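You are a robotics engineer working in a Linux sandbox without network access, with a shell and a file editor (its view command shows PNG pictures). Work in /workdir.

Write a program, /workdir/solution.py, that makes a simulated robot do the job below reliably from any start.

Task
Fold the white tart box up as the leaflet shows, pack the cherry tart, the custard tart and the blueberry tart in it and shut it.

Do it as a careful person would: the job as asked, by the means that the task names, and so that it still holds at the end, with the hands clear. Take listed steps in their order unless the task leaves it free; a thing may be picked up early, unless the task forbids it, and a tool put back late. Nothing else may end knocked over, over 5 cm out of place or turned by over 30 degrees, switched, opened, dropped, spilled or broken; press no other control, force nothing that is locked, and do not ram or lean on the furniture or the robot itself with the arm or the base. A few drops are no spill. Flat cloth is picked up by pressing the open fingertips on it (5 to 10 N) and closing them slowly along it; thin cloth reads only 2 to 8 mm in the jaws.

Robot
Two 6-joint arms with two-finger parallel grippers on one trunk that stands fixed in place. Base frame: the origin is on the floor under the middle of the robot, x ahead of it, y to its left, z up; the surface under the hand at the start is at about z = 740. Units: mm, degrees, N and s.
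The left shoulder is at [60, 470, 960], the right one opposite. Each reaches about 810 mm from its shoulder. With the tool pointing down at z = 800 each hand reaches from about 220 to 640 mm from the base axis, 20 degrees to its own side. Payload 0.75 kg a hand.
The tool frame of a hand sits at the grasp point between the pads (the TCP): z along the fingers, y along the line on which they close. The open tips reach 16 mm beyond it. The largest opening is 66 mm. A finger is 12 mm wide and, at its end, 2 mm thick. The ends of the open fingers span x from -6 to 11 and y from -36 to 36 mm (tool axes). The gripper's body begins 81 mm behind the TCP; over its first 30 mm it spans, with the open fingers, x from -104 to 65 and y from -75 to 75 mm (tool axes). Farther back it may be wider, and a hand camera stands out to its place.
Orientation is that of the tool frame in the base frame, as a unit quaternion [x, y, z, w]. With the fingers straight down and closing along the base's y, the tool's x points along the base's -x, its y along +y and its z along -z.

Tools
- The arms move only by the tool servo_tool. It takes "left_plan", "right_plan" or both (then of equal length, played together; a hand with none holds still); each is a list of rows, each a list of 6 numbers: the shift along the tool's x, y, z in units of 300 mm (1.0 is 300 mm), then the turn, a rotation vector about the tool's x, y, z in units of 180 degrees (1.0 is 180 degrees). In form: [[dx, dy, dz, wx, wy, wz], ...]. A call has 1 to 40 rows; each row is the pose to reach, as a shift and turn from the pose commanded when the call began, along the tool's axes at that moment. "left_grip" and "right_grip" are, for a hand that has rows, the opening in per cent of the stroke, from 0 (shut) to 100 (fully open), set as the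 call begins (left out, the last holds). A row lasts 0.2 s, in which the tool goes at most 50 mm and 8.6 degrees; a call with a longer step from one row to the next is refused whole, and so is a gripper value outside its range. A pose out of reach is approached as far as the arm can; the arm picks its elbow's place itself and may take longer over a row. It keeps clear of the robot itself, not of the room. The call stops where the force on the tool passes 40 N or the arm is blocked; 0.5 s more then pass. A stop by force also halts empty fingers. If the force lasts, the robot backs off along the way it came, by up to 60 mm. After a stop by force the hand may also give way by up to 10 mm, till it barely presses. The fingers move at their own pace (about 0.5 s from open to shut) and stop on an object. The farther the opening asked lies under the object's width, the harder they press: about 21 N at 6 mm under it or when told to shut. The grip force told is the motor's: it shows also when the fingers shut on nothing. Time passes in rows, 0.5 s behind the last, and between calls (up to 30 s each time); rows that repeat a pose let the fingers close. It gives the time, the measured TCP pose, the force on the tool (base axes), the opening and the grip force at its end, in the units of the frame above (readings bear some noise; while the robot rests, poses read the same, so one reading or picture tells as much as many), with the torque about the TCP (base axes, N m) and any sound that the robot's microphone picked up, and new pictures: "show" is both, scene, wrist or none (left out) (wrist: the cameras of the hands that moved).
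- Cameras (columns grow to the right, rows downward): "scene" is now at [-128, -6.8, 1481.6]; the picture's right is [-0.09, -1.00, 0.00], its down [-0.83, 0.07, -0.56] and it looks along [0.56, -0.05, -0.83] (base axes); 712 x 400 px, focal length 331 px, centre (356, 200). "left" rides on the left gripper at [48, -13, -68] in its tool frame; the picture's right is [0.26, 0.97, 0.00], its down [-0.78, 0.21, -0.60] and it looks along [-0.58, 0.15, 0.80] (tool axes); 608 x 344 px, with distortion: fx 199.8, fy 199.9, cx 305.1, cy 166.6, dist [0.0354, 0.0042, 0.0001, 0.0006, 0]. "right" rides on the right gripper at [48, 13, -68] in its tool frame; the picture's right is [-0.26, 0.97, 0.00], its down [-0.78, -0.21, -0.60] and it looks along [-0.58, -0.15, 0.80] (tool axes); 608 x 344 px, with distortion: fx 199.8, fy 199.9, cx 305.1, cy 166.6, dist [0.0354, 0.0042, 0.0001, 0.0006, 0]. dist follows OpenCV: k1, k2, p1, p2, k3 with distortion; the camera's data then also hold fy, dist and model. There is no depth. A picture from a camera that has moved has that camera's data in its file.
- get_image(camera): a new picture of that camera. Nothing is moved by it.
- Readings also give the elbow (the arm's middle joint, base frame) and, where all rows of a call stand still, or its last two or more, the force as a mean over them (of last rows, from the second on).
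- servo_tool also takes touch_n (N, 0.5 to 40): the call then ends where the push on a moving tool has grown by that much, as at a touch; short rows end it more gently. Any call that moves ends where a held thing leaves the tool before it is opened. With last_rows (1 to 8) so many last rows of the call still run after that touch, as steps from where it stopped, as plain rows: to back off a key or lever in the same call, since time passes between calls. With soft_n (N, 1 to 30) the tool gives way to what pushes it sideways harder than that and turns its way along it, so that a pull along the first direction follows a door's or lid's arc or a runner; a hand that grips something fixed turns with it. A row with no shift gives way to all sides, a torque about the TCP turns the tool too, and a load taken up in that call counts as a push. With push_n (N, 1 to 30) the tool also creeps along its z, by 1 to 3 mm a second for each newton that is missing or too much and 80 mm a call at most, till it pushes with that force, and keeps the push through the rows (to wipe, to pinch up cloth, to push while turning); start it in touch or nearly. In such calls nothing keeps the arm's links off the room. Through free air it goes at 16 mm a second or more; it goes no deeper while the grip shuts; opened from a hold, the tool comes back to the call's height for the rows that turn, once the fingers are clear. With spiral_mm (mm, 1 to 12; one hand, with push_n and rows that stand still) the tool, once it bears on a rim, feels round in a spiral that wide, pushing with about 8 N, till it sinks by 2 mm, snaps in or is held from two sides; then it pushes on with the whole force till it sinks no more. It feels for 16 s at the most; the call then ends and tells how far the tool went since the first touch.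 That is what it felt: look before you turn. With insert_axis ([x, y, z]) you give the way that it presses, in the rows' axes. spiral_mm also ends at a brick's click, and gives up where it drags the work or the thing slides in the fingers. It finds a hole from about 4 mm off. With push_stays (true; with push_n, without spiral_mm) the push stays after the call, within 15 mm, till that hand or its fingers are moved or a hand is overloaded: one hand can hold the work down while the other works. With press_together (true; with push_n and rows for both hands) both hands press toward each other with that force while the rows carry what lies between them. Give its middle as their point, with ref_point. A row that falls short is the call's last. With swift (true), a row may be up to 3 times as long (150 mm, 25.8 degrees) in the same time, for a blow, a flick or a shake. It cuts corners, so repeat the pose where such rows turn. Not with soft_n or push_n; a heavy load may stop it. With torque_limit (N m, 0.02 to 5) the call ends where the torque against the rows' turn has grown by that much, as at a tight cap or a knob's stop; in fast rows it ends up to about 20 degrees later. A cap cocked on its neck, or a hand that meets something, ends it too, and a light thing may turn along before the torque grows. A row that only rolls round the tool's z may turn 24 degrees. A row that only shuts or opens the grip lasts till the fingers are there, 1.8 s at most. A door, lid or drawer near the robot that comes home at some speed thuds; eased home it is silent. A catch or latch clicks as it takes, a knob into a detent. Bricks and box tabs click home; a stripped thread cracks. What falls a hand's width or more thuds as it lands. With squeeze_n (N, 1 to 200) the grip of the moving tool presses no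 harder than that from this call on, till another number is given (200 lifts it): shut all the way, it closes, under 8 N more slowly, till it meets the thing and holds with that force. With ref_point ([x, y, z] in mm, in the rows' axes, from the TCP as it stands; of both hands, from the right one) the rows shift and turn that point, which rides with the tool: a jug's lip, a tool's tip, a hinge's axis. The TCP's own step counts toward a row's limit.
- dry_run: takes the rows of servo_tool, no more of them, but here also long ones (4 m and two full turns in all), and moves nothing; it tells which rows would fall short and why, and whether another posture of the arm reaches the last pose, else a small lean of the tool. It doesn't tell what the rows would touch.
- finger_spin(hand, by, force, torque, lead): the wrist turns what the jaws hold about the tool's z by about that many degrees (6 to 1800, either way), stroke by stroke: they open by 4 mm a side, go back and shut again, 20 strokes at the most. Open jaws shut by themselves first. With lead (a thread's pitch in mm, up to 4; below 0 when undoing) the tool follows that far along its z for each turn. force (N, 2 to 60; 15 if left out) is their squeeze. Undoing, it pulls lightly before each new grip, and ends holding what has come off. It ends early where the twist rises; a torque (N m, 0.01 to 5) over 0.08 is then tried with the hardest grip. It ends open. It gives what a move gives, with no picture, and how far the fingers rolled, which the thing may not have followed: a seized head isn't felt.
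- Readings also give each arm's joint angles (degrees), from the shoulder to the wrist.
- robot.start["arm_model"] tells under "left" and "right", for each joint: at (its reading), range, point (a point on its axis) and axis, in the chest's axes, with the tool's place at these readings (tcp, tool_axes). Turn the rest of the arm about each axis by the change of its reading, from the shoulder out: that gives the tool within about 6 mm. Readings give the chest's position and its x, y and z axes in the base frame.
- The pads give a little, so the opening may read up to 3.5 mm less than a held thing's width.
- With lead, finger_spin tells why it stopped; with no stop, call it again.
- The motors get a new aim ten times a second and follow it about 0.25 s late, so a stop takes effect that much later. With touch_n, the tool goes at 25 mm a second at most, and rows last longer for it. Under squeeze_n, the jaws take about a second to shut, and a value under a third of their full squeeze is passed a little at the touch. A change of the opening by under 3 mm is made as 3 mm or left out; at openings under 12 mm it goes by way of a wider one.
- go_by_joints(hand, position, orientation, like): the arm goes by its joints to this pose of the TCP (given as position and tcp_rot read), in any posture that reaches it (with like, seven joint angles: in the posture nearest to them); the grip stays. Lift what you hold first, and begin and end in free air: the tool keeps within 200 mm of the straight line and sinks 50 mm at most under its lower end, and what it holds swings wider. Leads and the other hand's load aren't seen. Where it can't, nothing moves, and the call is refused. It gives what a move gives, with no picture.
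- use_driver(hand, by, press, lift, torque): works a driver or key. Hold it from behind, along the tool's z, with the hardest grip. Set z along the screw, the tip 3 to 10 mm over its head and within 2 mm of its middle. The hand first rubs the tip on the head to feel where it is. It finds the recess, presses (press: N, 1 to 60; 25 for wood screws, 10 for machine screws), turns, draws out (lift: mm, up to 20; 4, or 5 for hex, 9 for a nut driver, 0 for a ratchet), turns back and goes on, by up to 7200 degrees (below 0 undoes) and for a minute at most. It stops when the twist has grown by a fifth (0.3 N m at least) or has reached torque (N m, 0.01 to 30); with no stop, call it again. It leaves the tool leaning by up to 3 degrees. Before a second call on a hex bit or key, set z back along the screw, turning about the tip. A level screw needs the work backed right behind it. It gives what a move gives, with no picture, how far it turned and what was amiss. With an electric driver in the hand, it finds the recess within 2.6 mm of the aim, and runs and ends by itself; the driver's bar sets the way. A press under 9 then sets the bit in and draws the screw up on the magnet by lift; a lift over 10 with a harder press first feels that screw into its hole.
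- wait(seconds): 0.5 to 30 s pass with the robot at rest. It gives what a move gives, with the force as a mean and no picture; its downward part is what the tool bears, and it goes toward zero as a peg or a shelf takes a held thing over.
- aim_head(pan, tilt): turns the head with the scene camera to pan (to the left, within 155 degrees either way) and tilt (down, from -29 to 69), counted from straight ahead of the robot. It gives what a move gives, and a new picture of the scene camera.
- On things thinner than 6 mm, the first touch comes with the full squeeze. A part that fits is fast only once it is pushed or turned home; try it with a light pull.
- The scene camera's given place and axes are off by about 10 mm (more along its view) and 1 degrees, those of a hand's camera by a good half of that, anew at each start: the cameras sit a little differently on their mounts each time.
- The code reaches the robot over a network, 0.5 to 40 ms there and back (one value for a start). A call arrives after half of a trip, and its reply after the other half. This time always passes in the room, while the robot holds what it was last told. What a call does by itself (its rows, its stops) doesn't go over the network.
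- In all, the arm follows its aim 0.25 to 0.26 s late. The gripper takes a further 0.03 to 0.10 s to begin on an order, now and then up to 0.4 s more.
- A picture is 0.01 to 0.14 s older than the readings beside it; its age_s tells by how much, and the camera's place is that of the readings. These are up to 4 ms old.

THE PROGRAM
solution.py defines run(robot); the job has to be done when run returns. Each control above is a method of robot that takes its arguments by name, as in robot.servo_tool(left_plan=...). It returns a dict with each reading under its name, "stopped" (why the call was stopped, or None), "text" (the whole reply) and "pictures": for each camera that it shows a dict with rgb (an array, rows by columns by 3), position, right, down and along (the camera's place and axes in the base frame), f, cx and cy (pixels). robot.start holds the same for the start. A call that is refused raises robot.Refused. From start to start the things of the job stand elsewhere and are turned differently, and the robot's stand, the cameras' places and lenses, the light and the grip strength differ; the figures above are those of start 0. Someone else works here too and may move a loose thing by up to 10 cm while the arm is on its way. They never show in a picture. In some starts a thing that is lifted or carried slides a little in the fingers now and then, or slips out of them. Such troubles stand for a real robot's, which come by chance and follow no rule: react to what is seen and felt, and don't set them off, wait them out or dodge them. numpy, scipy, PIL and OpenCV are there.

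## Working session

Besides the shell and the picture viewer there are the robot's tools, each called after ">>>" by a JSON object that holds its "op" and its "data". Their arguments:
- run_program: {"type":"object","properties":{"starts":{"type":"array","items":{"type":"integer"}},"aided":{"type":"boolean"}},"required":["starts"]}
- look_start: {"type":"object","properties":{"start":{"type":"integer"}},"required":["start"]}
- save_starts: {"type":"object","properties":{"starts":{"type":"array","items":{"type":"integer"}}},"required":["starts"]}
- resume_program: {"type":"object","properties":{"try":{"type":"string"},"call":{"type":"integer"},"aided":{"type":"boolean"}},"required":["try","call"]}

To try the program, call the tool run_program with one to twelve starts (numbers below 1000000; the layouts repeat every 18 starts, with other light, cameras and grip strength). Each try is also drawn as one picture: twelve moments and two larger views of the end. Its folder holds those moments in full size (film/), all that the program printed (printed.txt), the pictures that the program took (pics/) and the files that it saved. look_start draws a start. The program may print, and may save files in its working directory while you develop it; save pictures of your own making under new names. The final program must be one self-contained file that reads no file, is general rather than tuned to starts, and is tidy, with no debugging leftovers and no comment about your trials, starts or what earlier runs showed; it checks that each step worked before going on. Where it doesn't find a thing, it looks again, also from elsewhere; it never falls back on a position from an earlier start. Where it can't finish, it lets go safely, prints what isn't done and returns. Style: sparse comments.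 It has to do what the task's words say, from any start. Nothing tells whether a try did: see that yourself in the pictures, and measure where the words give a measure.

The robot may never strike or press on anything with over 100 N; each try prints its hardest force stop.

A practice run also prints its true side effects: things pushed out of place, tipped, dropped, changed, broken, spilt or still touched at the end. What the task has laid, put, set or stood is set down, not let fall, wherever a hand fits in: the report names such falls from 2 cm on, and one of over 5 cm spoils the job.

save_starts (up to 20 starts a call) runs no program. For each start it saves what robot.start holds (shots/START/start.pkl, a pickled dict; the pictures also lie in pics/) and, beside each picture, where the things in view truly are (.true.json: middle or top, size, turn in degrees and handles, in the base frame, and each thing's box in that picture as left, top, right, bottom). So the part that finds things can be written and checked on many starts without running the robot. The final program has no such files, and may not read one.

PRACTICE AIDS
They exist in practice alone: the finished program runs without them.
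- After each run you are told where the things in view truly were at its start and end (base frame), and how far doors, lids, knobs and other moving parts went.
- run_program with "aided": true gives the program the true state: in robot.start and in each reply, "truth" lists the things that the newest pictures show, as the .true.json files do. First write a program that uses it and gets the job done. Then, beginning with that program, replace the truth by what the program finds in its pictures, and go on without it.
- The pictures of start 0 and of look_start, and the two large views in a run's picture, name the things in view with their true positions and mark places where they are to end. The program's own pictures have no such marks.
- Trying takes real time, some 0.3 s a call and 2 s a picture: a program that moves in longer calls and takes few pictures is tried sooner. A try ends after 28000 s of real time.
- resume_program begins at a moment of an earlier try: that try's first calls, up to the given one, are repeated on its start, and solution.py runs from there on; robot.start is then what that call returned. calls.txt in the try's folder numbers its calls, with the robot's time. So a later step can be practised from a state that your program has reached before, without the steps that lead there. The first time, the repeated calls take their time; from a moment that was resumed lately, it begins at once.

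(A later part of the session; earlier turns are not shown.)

>>> {"op": "run_program", "data": {"starts": [108,109,110,111,112,113,114,115,117,119,124,125]}}

```text
start 108: the program ran to its end; ended at 1740 s after 908 calls; force stops 0; side effects: none; picture: runs/086_start108/film.png
truly, at the start (base frame, mm): white tart box middle [405.0, 266.0, 741.0], turned 67.0 degrees; cherry tart middle [355.0, 37.0, 751.0], turned 77.0 degrees; white tart box inside top [404.0, 267.0, 743.0], turned 67.0 degrees; custard tart middle [522.0, -59.0, 751.0], turned 163.0 degrees; blueberry tart middle [615.0, 45.0, 751.0], turned -29.0 degrees; white tart box back wall middle [299.0, 312.0, 741.0], turned to -0.0 degrees (shut 90.0, open 0.0); white tart box right back ear middle [343.0, 413.0, 741.0], turned to 0.0 degrees (shut 90.0, open 0.0); white tart box left back ear middle [256.0, 211.0, 741.0], turned to 0.0 degrees (shut 90.0, open 0.0); white tart box right side middle [449.0, 368.0, 741.0], turned to -0.0 degrees (shut 90.0, open 0.0); white tart box left side middle [361.0, 165.0, 741.0], turned to -0.0 degrees (shut 90.0, open 0.0); white tart box left front ear middle [467.0, 119.0, 741.0], turned to -0.0 degrees (shut 90.0, open 0.0); white tart box lid middle [197.0, 356.0, 741.0], turned to 0.0 degrees (shut 90.0, open 0.0); white tart box front wall middle [512.0, 220.0, 741.0], turned to -0.0 degrees (shut 90.0, open 0.0); white tart box right lid wing middle [234.0, 449.0, 741.0], turned to 0.0 degrees (shut 90.0, open 0.0); leaflet middle [589.0, 468.0, 873.0], turned -38.0 degrees; white tart box right front ear middle [555.0, 322.0, 741.0], turned to -0.0 degrees (shut 90.0, open 0.0)
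truly, at the end (base frame, mm): white tart box middle [413.0, -8.0, 741.0], turned 15.0 degrees; cherry tart middle [383.0, 22.0, 754.0], turned 165.0 degrees; white tart box inside top [412.0, -6.0, 743.0], turned 15.0 degrees; custard tart middle [397.0, -46.0, 754.0], turned -111.0 degrees; blueberry tart middle [728.0, 231.0, 751.0], turned -33.0 degrees; white tart box lid flap middle [345.0, 244.0, 897.0], turned to 62.3 degrees (shut 90.0, open 0.0); white tart box lid middle [362.0, 183.0, 825.0], turned to -0.3 degrees (shut 90.0, open 0.0); white tart box right lid wing middle [441.0, 194.0, 843.0], turned to 89.9 degrees (shut 90.0, open 0.0); white tart box left lid wing middle [288.0, 154.0, 843.0], turned to 90.7 degrees (shut 90.0, open 0.0); leaflet middle [589.0, 468.0, 873.0], turned -38.0 degrees; white tart box wall top middle [435.0, -91.0, 795.0], turned to 80.2 degrees (shut 90.0, open 0.0); white tart box front wall middle [436.0, -94.0, 768.0], turned to 89.6 degrees (shut 90.0, open 0.0); white tart box back wall middle [384.0, 98.0, 758.0], turned to 37.6 degrees (shut 90.0, open 0.0); white tart box inner wall middle [434.0, -87.0, 770.0], turned to 98.9 degrees (shut 90.0, open 0.0); white tart box right back ear middle [443.0, 91.0, 768.0], turned to 86.7 degrees (shut 90.0, open 0.0); white tart box left back ear middle [337.0, 62.0, 768.0], turned to 86.5 degrees (shut 90.0, open 0.0)
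truly, parts that move: white tart box back wall turns from 90 (shut) to 0 (open) degrees: -0 at the start, -0.6 to 90.5 on the way, 37.6 at the end; white tart box right back ear turns from 90 (shut) to 0 (open) degrees: 0 at the start, -69.1 to 150.1 on the way, 86.7 at the end; white tart box left back ear turns from 90 (shut) to 0 (open) degrees: 0 at the start, -64.3 to 149.4 on the way, 86.5 at the end; white tart box right side turns from 90 (shut) to 0 (open) degrees: -0 at the start, -0 to 158.1 on the way, 89.4 at the end; white tart box left side turns from 90 (shut) to 0 (open) degrees: -0 at the start, -0 to 156.5 on the way, 89.3 at the end; white tart box left front ear turns from 90 (shut) to 0 (open) degrees: -0 at the start, -64.3 to 149.3 on the way, 89.6 at the end; white tart box lid turns from 90 (shut) to 0 (open) degrees: 0 at the start, -1.4 to 9.3 on the way, -0.3 at the end; white tart box front wall turns from 90 (shut) to 0 (open) degrees: -0 at the start, -0.1 to 90.6 on the way, 89.6 at the end
pack the blueberry tart: a hand finds no room for its work
pack the blueberry tart: a hand finds no room for its work
pack the blueberry tart: a hand finds no room for its work
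pack the blueberry tart: a hand finds no room for its work
pack the blueberry tart: a hand finds no room for its work
pack the blueberry tart: a hand finds no room for its work
pack the blueberry tart: a hand finds no room for its work
pack the blueberry tart: a hand finds no room for its work
pack the blueberry tart: a hand finds no room for its work
pack the blueberry tart: a hand finds no room for its work
pack the blueberry tart: a hand finds no room for its work
pack the blueberry tart: a hand finds no room for its work
Not done: pack the tarts, shut the box (could not pack the blueberry tart).

start 109: the program ran to its end; ended at 1611 s after 972 calls; force stops 1, the hardest at 40 N; side effects: none; picture: runs/086_start109/film.png
truly, at the start (base frame, mm): white tart box middle [388.0, 39.0, 741.0], turned -6.0 degrees; cherry tart middle [397.0, -339.0, 751.0], turned 87.0 degrees; white tart box inside top [388.0, 41.0, 743.0], turned -6.0 degrees; custard tart middle [274.0, -266.0, 751.0], turned -176.0 degrees; blueberry tart middle [498.0, -368.0, 751.0], turned -64.0 degrees; white tart box left side middle [278.0, 51.0, 741.0], turned to -0.0 degrees (shut 90.0, open 0.0); white tart box left front ear middle [265.0, -63.0, 741.0], turned to -0.0 degrees (shut 90.0, open 0.0); white tart box front wall middle [375.0, -76.0, 741.0], turned to -0.0 degrees (shut 90.0, open 0.0); white tart box left back ear middle [290.0, 166.0, 741.0], turned to 0.0 degrees (shut 90.0, open 0.0); white tart box inner wall middle [369.0, -135.0, 741.0], turned to -0.0 degrees (shut 90.0, open 0.0); white tart box wall top middle [372.0, -105.0, 741.0], turned to -0.0 degrees (shut 90.0, open 0.0); white tart box back wall middle [400.0, 154.0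, 741.0], turned to -0.0 degrees (shut 90.0, open 0.0); white tart box right side middle [498.0, 28.0, 741.0], turned to -0.0 degrees (shut 90.0, open 0.0); white tart box right front ear middle [485.0, -87.0, 741.0], turned to -0.0 degrees (shut 90.0, open 0.0); white tart box right back ear middle [510.0, 142.0, 741.0], turned to 0.0 degrees (shut 90.0, open 0.0); white tart box left lid wing middle [312.0, 278.0, 741.0], turned to 0.0 degrees (shut 90.0, open 0.0)
truly, at the end (base frame, mm): white tart box wall top middle [466.0, -101.0, 795.0], turned to 80.7 degrees (shut 90.0, open 0.0); white tart box front wall middle [467.0, -105.0, 768.0], turned to 89.5 degrees (shut 90.0, open 0.0); white tart box inner wall middle [466.0, -98.0, 769.0], turned to 98.4 degrees (shut 90.0, open 0.0); white tart box back wall middle [442.0, 73.0, 768.0], turned to 87.8 degrees (shut 90.0, open 0.0)
truly, parts that move: white tart box left side turns from 90 (shut) to 0 (open) degrees: -0 at the start, -0 to 156.3 on the way, 89.7 at the end; white tart box left front ear turns from 90 (shut) to 0 (open) degrees: -0 at the start, -63.5 to 151.3 on the way, 89.6 at the end; white tart box front wall turns from 90 (shut) to 0 (open) degrees: -0 at the start, -0.1 to 90.8 on the way, 89.5 at the end; white tart box left back ear turns from 90 (shut) to 0 (open) degrees: 0 at the start, -63.5 to 148.8 on the way, 90 at the end; white tart box inner wall turns from 90 (shut) to 0 (open) degrees: -0 at the start, -0.3 to 109.5 on the way, 98.4 at the end; white tart box wall top turns from 90 (shut) to 0 (open) degrees: -0 at the start, -0.1 to 97.4 on the way, 80.7 at the end; white tart box back wall turns from 90 (shut) to 0 (open) degrees: -0 at the start, -0.8 to 90.5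 on the way, 87.8 at the end; white tart box right side turns from 90 (shut) to 0 (open) degrees: -0 at the start, -0 to 157.3 on the way, 89.9 at the end
fold the near side: the left hand was stopped (stopped in row 2 (left hand): the force on the tool passed its limit at 40 N (the readings are from after the stop); the commanded pose is now the measured one)
The box is folded, packed and shut.

start 110: the program ran to its end; ended at 1435 s after 875 calls; force stops 0; side effects: none; picture: runs/086_start110/film.png
truly, at the start (base frame, mm): white tart box middle [395.0, 27.0, 741.0], turned 18.0 degrees; cherry tart middle [568.0, -279.0, 751.0], turned 30.0 degrees; white tart box inside top [394.0, 29.0, 743.0], turned 18.0 degrees; custard tart middle [444.0, -247.0, 751.0], turned 32.0 degrees; blueberry tart middle [316.0, -269.0, 751.0], turned 1.0 degrees; white tart box left side middle [290.0, -8.0, 741.0], turned to -0.0 degrees (shut 90.0, open 0.0); white tart box back wall middle [358.0, 137.0, 741.0], turned to -0.0 degrees (shut 90.0, open 0.0); white tart box left back ear middle [254.0, 101.0, 741.0], turned to 0.0 degrees (shut 90.0, open 0.0); white tart box front wall middle [431.0, -83.0, 741.0], turned to -0.0 degrees (shut 90.0, open 0.0); white tart box left front ear middle [326.0, -117.0, 741.0], turned to -0.0 degrees (shut 90.0, open 0.0); white tart box right side middle [500.0, 62.0, 741.0], turned to -0.0 degrees (shut 90.0, open 0.0); white tart box wall top middle [441.0, -111.0, 741.0], turned to -0.0 degrees (shut 90.0, open 0.0); white tart box right back ear middle [463.0, 171.0, 741.0], turned to 0.0 degrees (shut 90.0, open 0.0); white tart box inner wall middle [450.0, -139.0, 741.0], turned to -0.0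 degrees (shut 90.0, open 0.0); white tart box right front ear middle [536.0, -47.0, 741.0], turned to -0.0 degrees (shut 90.0, open 0.0); white tart box lid middle [323.0, 242.0, 741.0], turned to 0.0 degrees (shut 90.0, open 0.0)
truly, at the end (base frame, mm): white tart box wall top middle [445.0, -102.0, 795.0], turned to 80.9 degrees (shut 90.0, open 0.0); white tart box front wall middle [445.0, -105.0, 768.0], turned to 89.5 degrees (shut 90.0, open 0.0); white tart box inner wall middle [444.0, -98.0, 769.0], turned to 98.2 degrees (shut 90.0, open 0.0); white tart box back wall middle [421.0, 73.0, 768.0], turned to 87.8 degrees (shut 90.0, open 0.0)
truly, parts that move: white tart box left side turns from 90 (shut) to 0 (open) degrees: -0 at the start, -0 to 157.5 on the way, 90.1 at the end; white tart box back wall turns from 90 (shut) to 0 (open) degrees: -0 at the start, -0.6 to 90.5 on the way, 87.8 at the end; white tart box left back ear turns from 90 (shut) to 0 (open) degrees: 0 at the start, -67.2 to 148.8 on the way, 90 at the end; white tart box front wall turns from 90 (shut) to 0 (open) degrees: -0 at the start, -0.1 to 90.9 on the way, 89.5 at the end; white tart box left front ear turns from 90 (shut) to 0 (open) degrees: -0 at the start, -67.2 to 149.9 on the way, 89.6 at the end; white tart box right side turns from 90 (shut) to 0 (open) degrees: -0 at the start, -0 to 156.5 on the way, 90.3 at the end; white tart box wall top turns from 90 (shut) to 0 (open) degrees: -0 at the start, -0.5 to 97.3 on the way, 80.9 at the end; white tart box right back ear turns from 90 (shut) to 0 (open) degrees: 0 at the start, -63.9 to 150.9 on the way, 90 at the end
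The box is folded, packed and shut.

start 111: the program ran to its end; ended at 1522 s after 917 calls; force stops 0; side effects: none; picture: runs/086_start111/film.png
truly, at the start (base frame, mm): white tart box middle [462.0, 34.0, 741.0], turned -17.0 degrees; cherry tart middle [267.0, -274.0, 751.0], turned -86.0 degrees; white tart box inside top [463.0, 36.0, 743.0], turned -17.0 degrees; custard tart middle [369.0, -310.0, 751.0], turned -54.0 degrees; blueberry tart middle [545.0, -369.0, 751.0], turned -43.0 degrees; white tart box left front ear middle [323.0, -44.0, 741.0], turned to -0.0 degrees (shut 90.0, open 0.0); white tart box left side middle [356.0, 66.0, 741.0], turned to -0.0 degrees (shut 90.0, open 0.0); white tart box front wall middle [428.0, -77.0, 741.0], turned to -0.0 degrees (shut 90.0, open 0.0); white tart box wall top middle [420.0, -105.0, 741.0], turned to -0.0 degrees (shut 90.0, open 0.0); white tart box inner wall middle [411.0, -134.0, 741.0], turned to -0.0 degrees (shut 90.0, open 0.0); white tart box left back ear middle [390.0, 176.0, 741.0], turned to 0.0 degrees (shut 90.0, open 0.0); white tart box back wall middle [496.0, 145.0, 741.0], turned to -0.0 degrees (shut 90.0, open 0.0); white tart box right front ear middle [534.0, -108.0, 741.0], turned to -0.0 degrees (shut 90.0, open 0.0); white tart box right side middle [568.0, 2.0, 741.0], turned to -0.0 degrees (shut 90.0, open 0.0); white tart box left lid wing middle [433.0, 283.0, 741.0], turned to 0.0 degrees (shut 90.0, open 0.0); white tart box right back ear middle [601.0, 112.0, 741.0], turned to 0.0 degrees (shut 90.0, open 0.0)
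truly, at the end (base frame, mm): white tart box middle [430.0, -15.0, 741.0], turned 8.0 degrees; white tart box wall top middle [442.0, -100.0, 795.0], turned to 86.9 degrees (shut 90.0, open 0.0); white tart box front wall middle [442.0, -103.0, 768.0], turned to 89.5 degrees (shut 90.0, open 0.0); white tart box inner wall middle [441.0, -96.0, 769.0], turned to 92.3 degrees (shut 90.0, open 0.0); white tart box back wall middle [418.0, 75.0, 768.0], turned to 87.7 degrees (shut 90.0, open 0.0)
truly, parts that move: white tart box left front ear turns from 90 (shut) to 0 (open) degrees: -0 at the start, -70.8 to 149.3 on the way, 89.6 at the end; white tart box left side turns from 90 (shut) to 0 (open) degrees: -0 at the start, -0 to 158.6 on the way, 90.9 at the end; white tart box front wall turns from 90 (shut) to 0 (open) degrees: -0 at the start, -0.1 to 90.5 on the way, 89.5 at the end; white tart box wall top turns from 90 (shut) to 0 (open) degrees: -0 at the start, -0.2 to 97.2 on the way, 86.9 at the end; white tart box inner wall turns from 90 (shut) to 0 (open) degrees: -0 at the start, -0.1 to 108.5 on the way, 92.3 at the end; white tart box left back ear turns from 90 (shut) to 0 (open) degrees: 0 at the start, -70.8 to 149.6 on the way, 90 at the end; white tart box back wall turns from 90 (shut) to 0 (open) degrees: -0 at the start, -1 to 90.5 on the way, 87.7 at the end; white tart box right front ear turns from 90 (shut) to 0 (open) degrees: -0 at the start, -66.7 to 149.2 on the way, 89.6 at the end
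The box is folded, packed and shut.

start 112: the program ran to its end; ended at 1562 s after 927 calls; force stops 1, the hardest at 40 N; side effects: none; picture: runs/086_start112/film.png
truly, at the start (base frame, mm): white tart box middle [437.0, 5.0, 741.0], turned -9.0 degrees; cherry tart middle [396.0, -294.0, 751.0], turned 25.0 degrees; white tart box inside top [437.0, 6.0, 743.0], turned -9.0 degrees; custard tart middle [588.0, -271.0, 751.0], turned 115.0 degrees; blueberry tart middle [295.0, -316.0, 751.0], turned 10.0 degrees; white tart box left side middle [327.0, 21.0, 741.0], turned to -0.0 degrees (shut 90.0, open 0.0); white tart box left front ear middle [310.0, -92.0, 741.0], turned to -0.0 degrees (shut 90.0, open 0.0); white tart box inner wall middle [410.0, -168.0, 741.0], turned to -0.0 degrees (shut 90.0, open 0.0); white tart box front wall middle [419.0, -110.0, 741.0], turned to -0.0 degrees (shut 90.0, open 0.0); white tart box left back ear middle [345.0, 135.0, 741.0], turned to 0.0 degrees (shut 90.0, open 0.0); white tart box wall top middle [415.0, -139.0, 741.0], turned to -0.0 degrees (shut 90.0, open 0.0); white tart box back wall middle [454.0, 119.0, 741.0], turned to -0.0 degrees (shut 90.0, open 0.0); white tart box right front ear middle [529.0, -126.0, 741.0], turned to -0.0 degrees (shut 90.0, open 0.0); white tart box right side middle [546.0, -12.0, 741.0], turned to -0.0 degrees (shut 90.0, open 0.0); white tart box left lid wing middle [372.0, 247.0, 741.0], turned to 0.0 degrees (shut 90.0, open 0.0); white tart box right back ear middle [563.0, 102.0, 741.0], turned to 0.0 degrees (shut 90.0, open 0.0)
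truly, at the end (base frame, mm): white tart box middle [433.0, -14.0, 741.0], turned 9.0 degrees; white tart box wall top middle [447.0, -99.0, 795.0], turned to 80.1 degrees (shut 90.0, open 0.0); white tart box front wall middle [448.0, -103.0, 768.0], turned to 89.6 degrees (shut 90.0, open 0.0); white tart box inner wall middle [447.0, -96.0, 770.0], turned to 99.0 degrees (shut 90.0, open 0.0); white tart box back wall middle [419.0, 75.0, 768.0], turned to 87.7 degrees (shut 90.0, open 0.0)
truly, parts that move: white tart box left side turns from 90 (shut) to 0 (open) degrees: -0 at the start, -0 to 158.3 on the way, 89.8 at the end; white tart box left front ear turns from 90 (shut) to 0 (open) degrees: -0 at the start, -70 to 149.9 on the way, 89.6 at the end; white tart box inner wall turns from 90 (shut) to 0 (open) degrees: -0 at the start, -0 to 108.9 on the way, 99 at the end; white tart box front wall turns from 90 (shut) to 0 (open) degrees: -0 at the start, -0 to 90.8 on the way, 89.6 at the end; white tart box left back ear turns from 90 (shut) to 0 (open) degrees: 0 at the start, -69.9 to 149.6 on the way, 90 at the end; white tart box wall top turns from 90 (shut) to 0 (open) degrees: -0 at the start, -0 to 97.1 on the way, 80.1 at the end; white tart box back wall turns from 90 (shut) to 0 (open) degrees: -0 at the start, -0.8 to 90.5 on the way, 87.7 at the end; white tart box right front ear turns from 90 (shut) to 0 (open) degrees: -0 at the start, -66.8 to 149.8 on the way, 89.6 at the end
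fold the far side: the left hand was stopped (stopped in row 4 (left hand): the force on the tool passed its limit at 40 N (the readings are from after the stop); the commanded pose is now the measured one)
The box is folded, packed and shut.

start 113: the program ran to its end; ended at 1623 s after 978 calls; force stops 1, the hardest at 46 N; side effects: none; picture: runs/086_start113/film.png
truly, at the start (base frame, mm): white tart box middle [316.0, 259.0, 741.0], turned 33.0 degrees; cherry tart middle [455.0, -103.0, 751.0], turned -141.0 degrees; white tart box inside top [315.0, 260.0, 743.0], turned 33.0 degrees; custard tart middle [569.0, 186.0, 751.0], turned -167.0 degrees; blueberry tart middle [546.0, 27.0, 751.0], turned 23.0 degrees; white tart box right side middle [408.0, 319.0, 741.0], turned to -0.0 degrees (shut 90.0, open 0.0); white tart box back wall middle [252.0, 356.0, 741.0], turned to -0.0 degrees (shut 90.0, open 0.0); white tart box right back ear middle [345.0, 416.0, 741.0], turned to 0.0 degrees (shut 90.0, open 0.0); white tart box front wall middle [379.0, 162.0, 741.0], turned to -0.0 degrees (shut 90.0, open 0.0); white tart box left side middle [223.0, 198.0, 741.0], turned to -0.0 degrees (shut 90.0, open 0.0); white tart box right front ear middle [471.0, 223.0, 741.0], turned to -0.0 degrees (shut 90.0, open 0.0); white tart box left front ear middle [286.0, 102.0, 741.0], turned to -0.0 degrees (shut 90.0, open 0.0); white tart box wall top middle [395.0, 137.0, 741.0], turned to -0.0 degrees (shut 90.0, open 0.0); white tart box inner wall middle [412.0, 112.0, 741.0], turned to -0.0 degrees (shut 90.0, open 0.0); white tart box lid middle [192.0, 448.0, 741.0], turned to 0.0 degrees (shut 90.0, open 0.0); leaflet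 middle [604.0, 429.0, 873.0], turned -46.0 degrees
truly, at the end (base frame, mm): white tart box middle [425.0, -17.0, 741.0], turned 13.0 degrees; leaflet middle [604.0, 429.0, 873.0], turned -46.0 degrees; white tart box wall top middle [445.0, -101.0, 795.0], turned to 84.7 degrees (shut 90.0, open 0.0); white tart box front wall middle [445.0, -104.0, 768.0], turned to 89.5 degrees (shut 90.0, open 0.0); white tart box inner wall middle [444.0, -97.0, 769.0], turned to 94.5 degrees (shut 90.0, open 0.0); white tart box back wall middle [405.0, 71.0, 768.0], turned to 87.8 degrees (shut 90.0, open 0.0)
truly, parts that move: white tart box right side turns from 90 (shut) to 0 (open) degrees: -0 at the start, -0 to 158.1 on the way, 89.8 at the end; white tart box back wall turns from 90 (shut) to 0 (open) degrees: -0 at the start, -0.6 to 90.5 on the way, 87.8 at the end; white tart box right back ear turns from 90 (shut) to 0 (open) degrees: 0 at the start, -69.3 to 148.4 on the way, 90 at the end; white tart box front wall turns from 90 (shut) to 0 (open) degrees: -0 at the start, -0.1 to 90.9 on the way, 89.5 at the end; white tart box left side turns from 90 (shut) to 0 (open) degrees: -0 at the start, -0 to 157.8 on the way, 89.8 at the end; white tart box right front ear turns from 90 (shut) to 0 (open) degrees: -0 at the start, -69.4 to 148.8 on the way, 89.6 at the end; white tart box left front ear turns from 90 (shut) to 0 (open) degrees: -0 at the start, -68.3 to 150 on the way, 89.6 at the end; white tart box wall top turns from 90 (shut) to 0 (open) degrees: -0 at the start, -1.2 to 97.1 on the way, 84.7 at the end
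fold the near wing: the left hand was stopped (stopped in row 2 (left hand): the force on the tool passed its limit at 46 N (the readings are from after the stop); the commanded pose is now the measured one)
The box is folded, packed and shut.

start 114: the program ran to its end; ended at 1516 s after 912 calls; force stops 0; side effects: none; picture: runs/086_start114/film.png
truly, at the start (base frame, mm): white tart box middle [398.0, 47.0, 741.0], turned 12.0 degrees; cherry tart middle [324.0, -234.0, 751.0], turned 120.0 degrees; white tart box inside top [398.0, 49.0, 743.0], turned 12.0 degrees; custard tart middle [427.0, -218.0, 751.0], turned 20.0 degrees; blueberry tart middle [676.0, -257.0, 751.0], turned 104.0 degrees; white tart box inner wall middle [435.0, -124.0, 741.0], turned to -0.0 degrees (shut 90.0, open 0.0); white tart box left side middle [290.0, 24.0, 741.0], turned to -0.0 degrees (shut 90.0, open 0.0); white tart box wall top middle [429.0, -95.0, 741.0], turned to -0.0 degrees (shut 90.0, open 0.0); white tart box left back ear middle [266.0, 136.0, 741.0], turned to 0.0 degrees (shut 90.0, open 0.0); white tart box front wall middle [423.0, -66.0, 741.0], turned to -0.0 degrees (shut 90.0, open 0.0); white tart box left front ear middle [314.0, -89.0, 741.0], turned to -0.0 degrees (shut 90.0, open 0.0); white tart box back wall middle [374.0, 160.0, 741.0], turned to -0.0 degrees (shut 90.0, open 0.0); white tart box right front ear middle [531.0, -42.0, 741.0], turned to -0.0 degrees (shut 90.0, open 0.0); white tart box left lid wing middle [252.0, 251.0, 741.0], turned to 0.0 degrees (shut 90.0, open 0.0); white tart box right side middle [507.0, 70.0, 741.0], turned to -0.0 degrees (shut 90.0, open 0.0); white tart box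 lid middle [351.0, 268.0, 741.0], turned to -0.0 degrees (shut 90.0, open 0.0)
truly, at the end (base frame, mm): white tart box middle [437.0, -26.0, 741.0], turned 7.0 degrees; white tart box wall top middle [447.0, -111.0, 795.0], turned to 80.9 degrees (shut 90.0, open 0.0); white tart box front wall middle [448.0, -114.0, 768.0], turned to 89.5 degrees (shut 90.0, open 0.0); white tart box inner wall middle [447.0, -107.0, 769.0], turned to 98.2 degrees (shut 90.0, open 0.0); white tart box back wall middle [426.0, 64.0, 768.0], turned to 87.8 degrees (shut 90.0, open 0.0)
truly, parts that move: white tart box inner wall turns from 90 (shut) to 0 (open) degrees: -0 at the start, -0 to 109.8 on the way, 98.2 at the end; white tart box left side turns from 90 (shut) to 0 (open) degrees: -0 at the start, -0 to 158.3 on the way, 89.7 at the end; white tart box wall top turns from 90 (shut) to 0 (open) degrees: -0 at the start, -0 to 97.6 on the way, 80.9 at the end; white tart box left back ear turns from 90 (shut) to 0 (open) degrees: 0 at the start, -69.9 to 148.8 on the way, 90 at the end; white tart box front wall turns from 90 (shut) to 0 (open) degrees: -0 at the start, -0.1 to 90.7 on the way, 89.5 at the end; white tart box left front ear turns from 90 (shut) to 0 (open) degrees: -0 at the start, -70 to 149.6 on the way, 89.6 at the end; white tart box back wall turns from 90 (shut) to 0 (open) degrees: -0 at the start, -1.6 to 90.5 on the way, 87.8 at the end; white tart box right front ear turns from 90 (shut) to 0 (open) degrees: -0 at the start, -67.9 to 150.6 on the way, 89.6 at the end
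The box is folded, packed and shut.

start 115: the program ran to its end; ended at 1735 s after 932 calls; force stops 0; side effects: none; picture: runs/086_start115/film.png
truly, at the start (base frame, mm): white tart box middle [409.0, 273.0, 741.0], turned 44.0 degrees; cherry tart middle [339.0, -10.0, 751.0], turned -8.0 degrees; white tart box inside top [408.0, 275.0, 743.0], turned 44.0 degrees; custard tart middle [513.0, -42.0, 751.0], turned 33.0 degrees; blueberry tart middle [605.0, 80.0, 751.0], turned 79.0 degrees; white tart box back wall middle [328.0, 356.0, 741.0], turned to -0.0 degrees (shut 90.0, open 0.0); white tart box left side middle [330.0, 196.0, 741.0], turned to -0.0 degrees (shut 90.0, open 0.0); white tart box left back ear middle [250.0, 278.0, 741.0], turned to 0.0 degrees (shut 90.0, open 0.0); white tart box right side middle [488.0, 351.0, 741.0], turned to -0.0 degrees (shut 90.0, open 0.0); white tart box right back ear middle [408.0, 433.0, 741.0], turned to 0.0 degrees (shut 90.0, open 0.0); white tart box front wall middle [491.0, 191.0, 741.0], turned to -0.0 degrees (shut 90.0, open 0.0); white tart box left front ear middle [411.0, 114.0, 741.0], turned to -0.0 degrees (shut 90.0, open 0.0); white tart box lid middle [251.0, 435.0, 741.0], turned to 0.0 degrees (shut 90.0, open 0.0); white tart box wall top middle [511.0, 169.0, 741.0], turned to -0.0 degrees (shut 90.0, open 0.0); white tart box left lid wing middle [177.0, 367.0, 741.0], turned to 0.0 degrees (shut 90.0, open 0.0); white tart box right front ear middle [569.0, 269.0, 741.0], turned to -0.0 degrees (shut 90.0, open 0.0)
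truly, at the end (base frame, mm): white tart box middle [432.0, -16.0, 741.0], turned 13.0 degrees; cherry tart middle [400.0, 16.0, 754.0], turned 77.0 degrees; white tart box inside top [431.0, -14.0, 743.0], turned 13.0 degrees; custard tart middle [414.0, -52.0, 754.0], turned 115.0 degrees; blueberry tart middle [699.0, 61.0, 751.0], turned 87.0 degrees; white tart box lid flap middle [371.0, 238.0, 897.0], turned to 61.4 degrees (shut 90.0, open 0.0); white tart box lid middle [386.0, 177.0, 825.0], turned to -0.3 degrees (shut 90.0, open 0.0); white tart box left lid wing middle [311.0, 149.0, 843.0], turned to 90.6 degrees (shut 90.0, open 0.0); leaflet middle [591.0, 480.0, 873.0], turned -38.0 degrees; white tart box right lid wing middle [466.0, 186.0, 843.0], turned to 87.8 degrees (shut 90.0, open 0.0); white tart box wall top middle [452.0, -100.0, 795.0], turned to 81.3 degrees (shut 90.0, open 0.0); white tart box back wall middle [406.0, 91.0, 758.0], turned to 37.6 degrees (shut 90.0, open 0.0); white tart box front wall middle [452.0, -103.0, 768.0], turned to 89.5 degrees (shut 90.0, open 0.0); white tart box inner wall middle [451.0, -96.0, 769.0], turned to 97.9 degrees (shut 90.0, open 0.0); white tart box left back ear middle [359.0, 56.0, 768.0], turned to 86.9 degrees (shut 90.0, open 0.0)
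truly, parts that move: white tart box back wall turns from 90 (shut) to 0 (open) degrees: -0 at the start, -1.1 to 90.5 on the way, 37.6 at the end; white tart box left side turns from 90 (shut) to 0 (open) degrees: -0 at the start, -0 to 158.4 on the way, 90.6 at the end; white tart box left back ear turns from 90 (shut) to 0 (open) degrees: 0 at the start, -70.3 to 149.3 on the way, 86.9 at the end; white tart box right side turns from 90 (shut) to 0 (open) degrees: -0 at the start, -0 to 157.8 on the way, 89.9 at the end; white tart box right back ear turns from 90 (shut) to 0 (open) degrees: 0 at the start, -68.2 to 149.9 on the way, 86.4 at the end; white tart box front wall turns from 90 (shut) to 0 (open) degrees: -0 at the start, -0.1 to 90.7 on the way, 89.5 at the end; white tart box left front ear turns from 90 (shut) to 0 (open) degrees: -0 at the start, -70.3 to 150.3 on the way, 89.6 at the end; white tart box lid turns from 90 (shut) to 0 (open) degrees: 0 at the start, -1.4 to 9.4 on the way, -0.3 at the end
set the blueberry tart aside: a hand finds no room for its work
set the blueberry tart aside: a hand finds no room for its work
set the blueberry tart aside: a hand finds no room for its work
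set the blueberry tart aside: a hand finds no room for its work
set the blueberry tart aside: a hand finds no room for its work
set the blueberry tart aside: a hand finds no room for its work
pack the blueberry tart: a hand finds no room for its work
pack the blueberry tart: a hand finds no room for its work
pack the blueberry tart: a hand finds no room for its work
pack the blueberry tart: a hand finds no room for its work
pack the blueberry tart: a hand finds no room for its work
pack the blueberry tart: a hand finds no room for its work
pack the blueberry tart: a hand finds no room for its work
pack the blueberry tart: a hand finds no room for its work
pack the blueberry tart: a hand finds no room for its work
pack the blueberry tart: a hand finds no room for its work
pack the blueberry tart: a hand finds no room for its work
pack the blueberry tart: a hand finds no room for its work
Not done: pack the tarts, shut the box (could not pack the blueberry tart).

start 117: the program ran to its end; ended at 1482 s after 891 calls; force stops 1, the hardest at 40 N; side effects: none; picture: runs/086_start117/film.png
truly, at the start (base frame, mm): white tart box middle [331.0, 216.0, 741.0], turned 52.0 degrees; cherry tart middle [510.0, -100.0, 751.0], turned 136.0 degrees; white tart box inside top [330.0, 217.0, 743.0], turned 52.0 degrees; custard tart middle [456.0, -14.0, 751.0], turned 125.0 degrees; blueberry tart middle [616.0, 189.0, 751.0], turned -122.0 degrees; white tart box right side middle [399.0, 304.0, 741.0], turned to -0.0 degrees (shut 90.0, open 0.0); white tart box left front ear middle [354.0, 58.0, 741.0], turned to -0.0 degrees (shut 90.0, open 0.0); leaflet middle [508.0, 516.0, 873.0], turned -46.0 degrees; white tart box right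 front ear middle [490.0, 233.0, 741.0], turned to -0.0 degrees (shut 90.0, open 0.0); white tart box right back ear middle [308.0, 374.0, 741.0], turned to 0.0 degrees (shut 90.0, open 0.0); white tart box left side middle [263.0, 129.0, 741.0], turned to -0.0 degrees (shut 90.0, open 0.0); white tart box front wall middle [422.0, 145.0, 741.0], turned to -0.0 degrees (shut 90.0, open 0.0); white tart box back wall middle [239.0, 287.0, 741.0], turned to -0.0 degrees (shut 90.0, open 0.0); white tart box wall top middle [446.0, 127.0, 741.0], turned to -0.0 degrees (shut 90.0, open 0.0); white tart box inner wall middle [469.0, 109.0, 741.0], turned to -0.0 degrees (shut 90.0, open 0.0); white tart box right lid wing middle [211.0, 436.0, 741.0], turned to 0.0 degrees (shut 90.0, open 0.0)
truly, at the end (base frame, mm): leaflet middle [508.0, 516.0, 873.0], turned -46.0 degrees; white tart box wall top middle [450.0, -124.0, 795.0], turned to 80.2 degrees (shut 90.0, open 0.0); white tart box front wall middle [451.0, -127.0, 768.0], turned to 89.6 degrees (shut 90.0, open 0.0); white tart box inner wall middle [450.0, -120.0, 770.0], turned to 98.9 degrees (shut 90.0, open 0.0); white tart box left side middle [349.0, -59.0, 768.0], turned to 89.9 degrees (shut 90.0, open 0.0); white tart box back wall middle [411.0, 48.0, 768.0], turned to 87.7 degrees (shut 90.0, open 0.0)
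truly, parts that move: white tart box right side turns from 90 (shut) to 0 (open) degrees: -0 at the start, -0 to 157.8 on the way, 89.9 at the end; white tart box left front ear turns from 90 (shut) to 0 (open) degrees: -0 at the start, -67.2 to 149.5 on the way, 89.6 at the end; white tart box right front ear turns from 90 (shut) to 0 (open) degrees: -0 at the start, -67.4 to 149.5 on the way, 89.6 at the end; white tart box right back ear turns from 90 (shut) to 0 (open) degrees: 0 at the start, -67.3 to 149.8 on the way, 90 at the end; white tart box left side turns from 90 (shut) to 0 (open) degrees: -0 at the start, -0 to 157.5 on the way, 89.9 at the end; white tart box front wall turns from 90 (shut) to 0 (open) degrees: -0 at the start, -0.1 to 90.7 on the way, 89.6 at the end; white tart box back wall turns from 90 (shut) to 0 (open) degrees: -0 at the start, -1.3 to 90.5 on the way, 87.7 at the end; white tart box wall top turns from 90 (shut) to 0 (open) degrees: -0 at the start, -0.6 to 97.4 on the way, 80.2 at the end
The box is folded, packed and shut.

start 119: the program ran to its end; ended at 1514 s after 918 calls; force stops 1, the hardest at 40 N; side effects: none; picture: runs/086_start119/film.png
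truly, at the start (base frame, mm): white tart box middle [302.0, 188.0, 741.0], turned 64.0 degrees; cherry tart middle [466.0, -59.0, 751.0], turned -46.0 degrees; white tart box inside top [300.0, 189.0, 743.0], turned 64.0 degrees; custard tart middle [563.0, -215.0, 751.0], turned -103.0 degrees; blueberry tart middle [591.0, 178.0, 751.0], turned -136.0 degrees; white tart box left front ear middle [357.0, 39.0, 741.0], turned to -0.0 degrees (shut 90.0, open 0.0); white tart box front wall middle [406.0, 138.0, 741.0], turned to -0.0 degrees (shut 90.0, open 0.0); white tart box left side middle [254.0, 88.0, 741.0], turned to -0.0 degrees (shut 90.0, open 0.0); white tart box wall top middle [433.0, 125.0, 741.0], turned to -0.0 degrees (shut 90.0, open 0.0); white tart box right side middle [350.0, 288.0, 741.0], turned to -0.0 degrees (shut 90.0, open 0.0); white tart box inner wall middle [460.0, 112.0, 741.0], turned to -0.0 degrees (shut 90.0, open 0.0); white tart box back wall middle [198.0, 238.0, 741.0], turned to -0.0 degrees (shut 90.0, open 0.0); white tart box right front ear middle [454.0, 237.0, 741.0], turned to -0.0 degrees (shut 90.0, open 0.0); white tart box right back ear middle [246.0, 338.0, 741.0], turned to 0.0 degrees (shut 90.0, open 0.0); leaflet middle [630.0, 384.0, 873.0], turned -44.0 degrees
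truly, at the end (base frame, mm): white tart box middle [435.0, -33.0, 741.0], turned 13.0 degrees; leaflet middle [630.0, 384.0, 873.0], turned -44.0 degrees; white tart box wall top middle [455.0, -116.0, 795.0], turned to 80.5 degrees (shut 90.0, open 0.0); white tart box front wall middle [456.0, -120.0, 768.0], turned to 89.5 degrees (shut 90.0, open 0.0); white tart box inner wall middle [454.0, -113.0, 769.0], turned to 98.6 degrees (shut 90.0, open 0.0); white tart box left side middle [353.0, -52.0, 768.0], turned to 89.6 degrees (shut 90.0, open 0.0); white tart box left lid wing middle [357.0, -48.0, 770.0], turned to 90.5 degrees (shut 90.0, open 0.0); white tart box back wall middle [414.0, 54.0, 768.0], turned to 88.8 degrees (shut 90.0, open 0.0)
truly, parts that move: white tart box left front ear turns from 90 (shut) to 0 (open) degrees: -0 at the start, -64.8 to 149.7 on the way, 89.6 at the end; white tart box front wall turns from 90 (shut) to 0 (open) degrees: -0 at the start, -0.1 to 90.7 on the way, 89.5 at the end; white tart box left side turns from 90 (shut) to 0 (open) degrees: -0 at the start, -0 to 156.7 on the way, 89.6 at the end; white tart box wall top turns from 90 (shut) to 0 (open) degrees: -0 at the start, -0 to 97.6 on the way, 80.5 at the end; white tart box right side turns from 90 (shut) to 0 (open) degrees: -0 at the start, -0 to 157.9 on the way, 89.6 at the end; white tart box inner wall turns from 90 (shut) to 0 (open) degrees: -0 at the start, -0.1 to 109.9 on the way, 98.6 at the end; white tart box back wall turns from 90 (shut) to 0 (open) degrees: -0 at the start, -1.1 to 90.5 on the way, 88.8 at the end; white tart box right front ear turns from 90 (shut) to 0 (open) degrees: -0 at the start, -68.8 to 149.9 on the way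, 89.6 at the end
lock the front wall: the right hand was stopped (stopped in row 3 (left hand): the force on the tool passed its limit at 40 N (the readings are from after the stop); the commanded pose is now the measured one)
The box is folded, packed and shut.

start 124: the program ran to its end; ended at 1651 s after 996 calls; force stops 2, the hardest at 40 N; side effects: none; picture: runs/086_start124/film.png
truly, at the start (base frame, mm): white tart box middle [363.0, 350.0, 741.0], turned 70.0 degrees; cherry tart middle [478.0, 130.0, 751.0], turned -104.0 degrees; white tart box inside top [362.0, 351.0, 743.0], turned 70.0 degrees; custard tart middle [562.0, -8.0, 751.0], turned 80.0 degrees; blueberry tart middle [368.0, 55.0, 751.0], turned 75.0 degrees; white tart box left side middle [325.0, 246.0, 741.0], turned to -0.0 degrees (shut 90.0, open 0.0); white tart box left front ear middle [433.0, 207.0, 741.0], turned to -0.0 degrees (shut 90.0, open 0.0); white tart box back wall middle [255.0, 390.0, 741.0], turned to -0.0 degrees (shut 90.0, open 0.0); white tart box right side middle [401.0, 454.0, 741.0], turned to -0.0 degrees (shut 90.0, open 0.0); white tart box left back ear middle [217.0, 286.0, 741.0], turned to 0.0 degrees (shut 90.0, open 0.0); white tart box front wall middle [472.0, 310.0, 741.0], turned to -0.0 degrees (shut 90.0, open 0.0); white tart box right back ear middle [293.0, 493.0, 741.0], turned to 0.0 degrees (shut 90.0, open 0.0); white tart box wall top middle [500.0, 300.0, 741.0], turned to -0.0 degrees (shut 90.0, open 0.0); white tart box right front ear middle [509.0, 414.0, 741.0], turned to -0.0 degrees (shut 90.0, open 0.0); leaflet middle [573.0, 525.0, 873.0], turned -34.0 degrees; white tart box lid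 middle [151.0, 428.0, 741.0], turned to 0.0 degrees (shut 90.0, open 0.0)
truly, at the end (base frame, mm): white tart box middle [433.0, -14.0, 741.0], turned 8.0 degrees; leaflet middle [573.0, 525.0, 873.0], turned -34.0 degrees; white tart box wall top middle [444.0, -99.0, 795.0], turned to 80.4 degrees (shut 90.0, open 0.0); white tart box front wall middle [445.0, -102.0, 768.0], turned to 89.6 degrees (shut 90.0, open 0.0); white tart box inner wall middle [444.0, -95.0, 769.0], turned to 98.7 degrees (shut 90.0, open 0.0); white tart box back wall middle [421.0, 75.0, 768.0], turned to 87.7 degrees (shut 90.0, open 0.0)
truly, parts that move: white tart box left side turns from 90 (shut) to 0 (open) degrees: -0 at the start, -0 to 157.6 on the way, 89.7 at the end; white tart box left front ear turns from 90 (shut) to 0 (open) degrees: -0 at the start, -67.6 to 149.4 on the way, 89.6 at the end; white tart box back wall turns from 90 (shut) to 0 (open) degrees: -0 at the start, -1.5 to 90.5 on the way, 87.7 at the end; white tart box right side turns from 90 (shut) to 0 (open) degrees: -0 at the start, -0 to 158 on the way, 90.8 at the end; white tart box left back ear turns from 90 (shut) to 0 (open) degrees: 0 at the start, -67.5 to 139.4 on the way, 90 at the end; white tart box front wall turns from 90 (shut) to 0 (open) degrees: -0 at the start, -0.1 to 90.7 on the way, 89.6 at the end; white tart box right back ear turns from 90 (shut) to 0 (open) degrees: 0 at the start, -69.2 to 149.4 on the way, 90 at the end; white tart box wall top turns from 90 (shut) to 0 (open) degrees: -0 at the start, -0 to 97.6 on the way, 80.4 at the end
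fold the far side: the left hand was stopped (stopped in row 2 (left hand): the force on the tool passed its limit at 40 N (the readings are from after the stop); the commanded pose is now the measured one)
fold the near wing: the left hand was stopped (stopped in row 2 (left hand): the force on the tool passed its limit at 40 N (the readings are from after the stop); the commanded pose is now the measured one)
pack the blueberry tart: the left hand was stopped (stopped in row 5 (left hand): the held thing left the tool; the commanded pose is now the measured one)
The box is folded, packed and shut.

start 125: the program ran to its end; ended at 1703 s after 1044 calls; force stops 0; side effects: none; picture: runs/086_start125/film.png
truly, at the start (base frame, mm): white tart box middle [316.0, 114.0, 741.0], turned 29.0 degrees; cherry tart middle [585.0, -11.0, 751.0], turned 19.0 degrees; white tart box inside top [316.0, 115.0, 743.0], turned 29.0 degrees; custard tart middle [464.0, -116.0, 751.0], turned 150.0 degrees; blueberry tart middle [536.0, 144.0, 751.0], turned -136.0 degrees; white tart box right side middle [414.0, 167.0, 741.0], turned to -0.0 degrees (shut 90.0, open 0.0); white tart box right back ear middle [359.0, 268.0, 741.0], turned to 0.0 degrees (shut 90.0, open 0.0); white tart box back wall middle [261.0, 216.0, 741.0], turned to -0.0 degrees (shut 90.0, open 0.0); white tart box inner wall middle [400.0, -40.0, 741.0], turned to -0.0 degrees (shut 90.0, open 0.0); white tart box left front ear middle [274.0, -40.0, 741.0], turned to -0.0 degrees (shut 90.0, open 0.0); white tart box wall top middle [386.0, -14.0, 741.0], turned to -0.0 degrees (shut 90.0, open 0.0); white tart box front wall middle [372.0, 12.0, 741.0], turned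 to -0.0 degrees (shut 90.0, open 0.0); white tart box right front ear middle [468.0, 66.0, 741.0], turned to -0.0 degrees (shut 90.0, open 0.0); white tart box left side middle [219.0, 61.0, 741.0], turned to -0.0 degrees (shut 90.0, open 0.0); white tart box right lid wing middle [295.0, 364.0, 741.0], turned to 0.0 degrees (shut 90.0, open 0.0); white tart box lid middle [208.0, 313.0, 741.0], turned to 0.0 degrees (shut 90.0, open 0.0)
truly, at the end (base frame, mm): leaflet middle [533.0, 525.0, 873.0], turned -35.0 degrees; white tart box wall top middle [460.0, -100.0, 795.0], turned to 81.5 degrees (shut 90.0, open 0.0); white tart box front wall middle [461.0, -104.0, 768.0], turned to 89.5 degrees (shut 90.0, open 0.0); white tart box inner wall middle [460.0, -97.0, 769.0], turned to 97.7 degrees (shut 90.0, open 0.0); white tart box back wall middle [417.0, 70.0, 768.0], turned to 87.7 degrees (shut 90.0, open 0.0); white tart box left side middle [358.0, -38.0, 768.0], turned to 89.7 degrees (shut 90.0, open 0.0)
truly, parts that move: white tart box right side turns from 90 (shut) to 0 (open) degrees: -0 at the start, -0 to 157.4 on the way, 89.7 at the end; white tart box right back ear turns from 90 (shut) to 0 (open) degrees: 0 at the start, -67.1 to 149.5 on the way, 86.4 at the end; white tart box back wall turns from 90 (shut) to 0 (open) degrees: -0 at the start, -0.8 to 90.5 on the way, 87.7 at the end; white tart box inner wall turns from 90 (shut) to 0 (open) degrees: -0 at the start, -0.3 to 109.9 on the way, 97.7 at the end; white tart box left front ear turns from 90 (shut) to 0 (open) degrees: -0 at the start, -69.3 to 149.4 on the way, 89.6 at the end; white tart box wall top turns from 90 (shut) to 0 (open) degrees: -0 at the start, -0.3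 to 97.6 on the way, 81.5 at the end; white tart box front wall turns from 90 (shut) to 0 (open) degrees: -0 at the start, -0.1 to 90.9 on the way, 89.5 at the end; white tart box right front ear turns from 90 (shut) to 0 (open) degrees: -0 at the start, -67.2 to 149.5 on the way, 89.6 at the end
pack the cherry tart: the right hand was stopped (stopped in row 5 (right hand): the held thing left the tool; the commanded pose is now the measured one)
pack the cherry tart: the cherry tart is not where it seemed to be
The box is folded, packed and shut.
```

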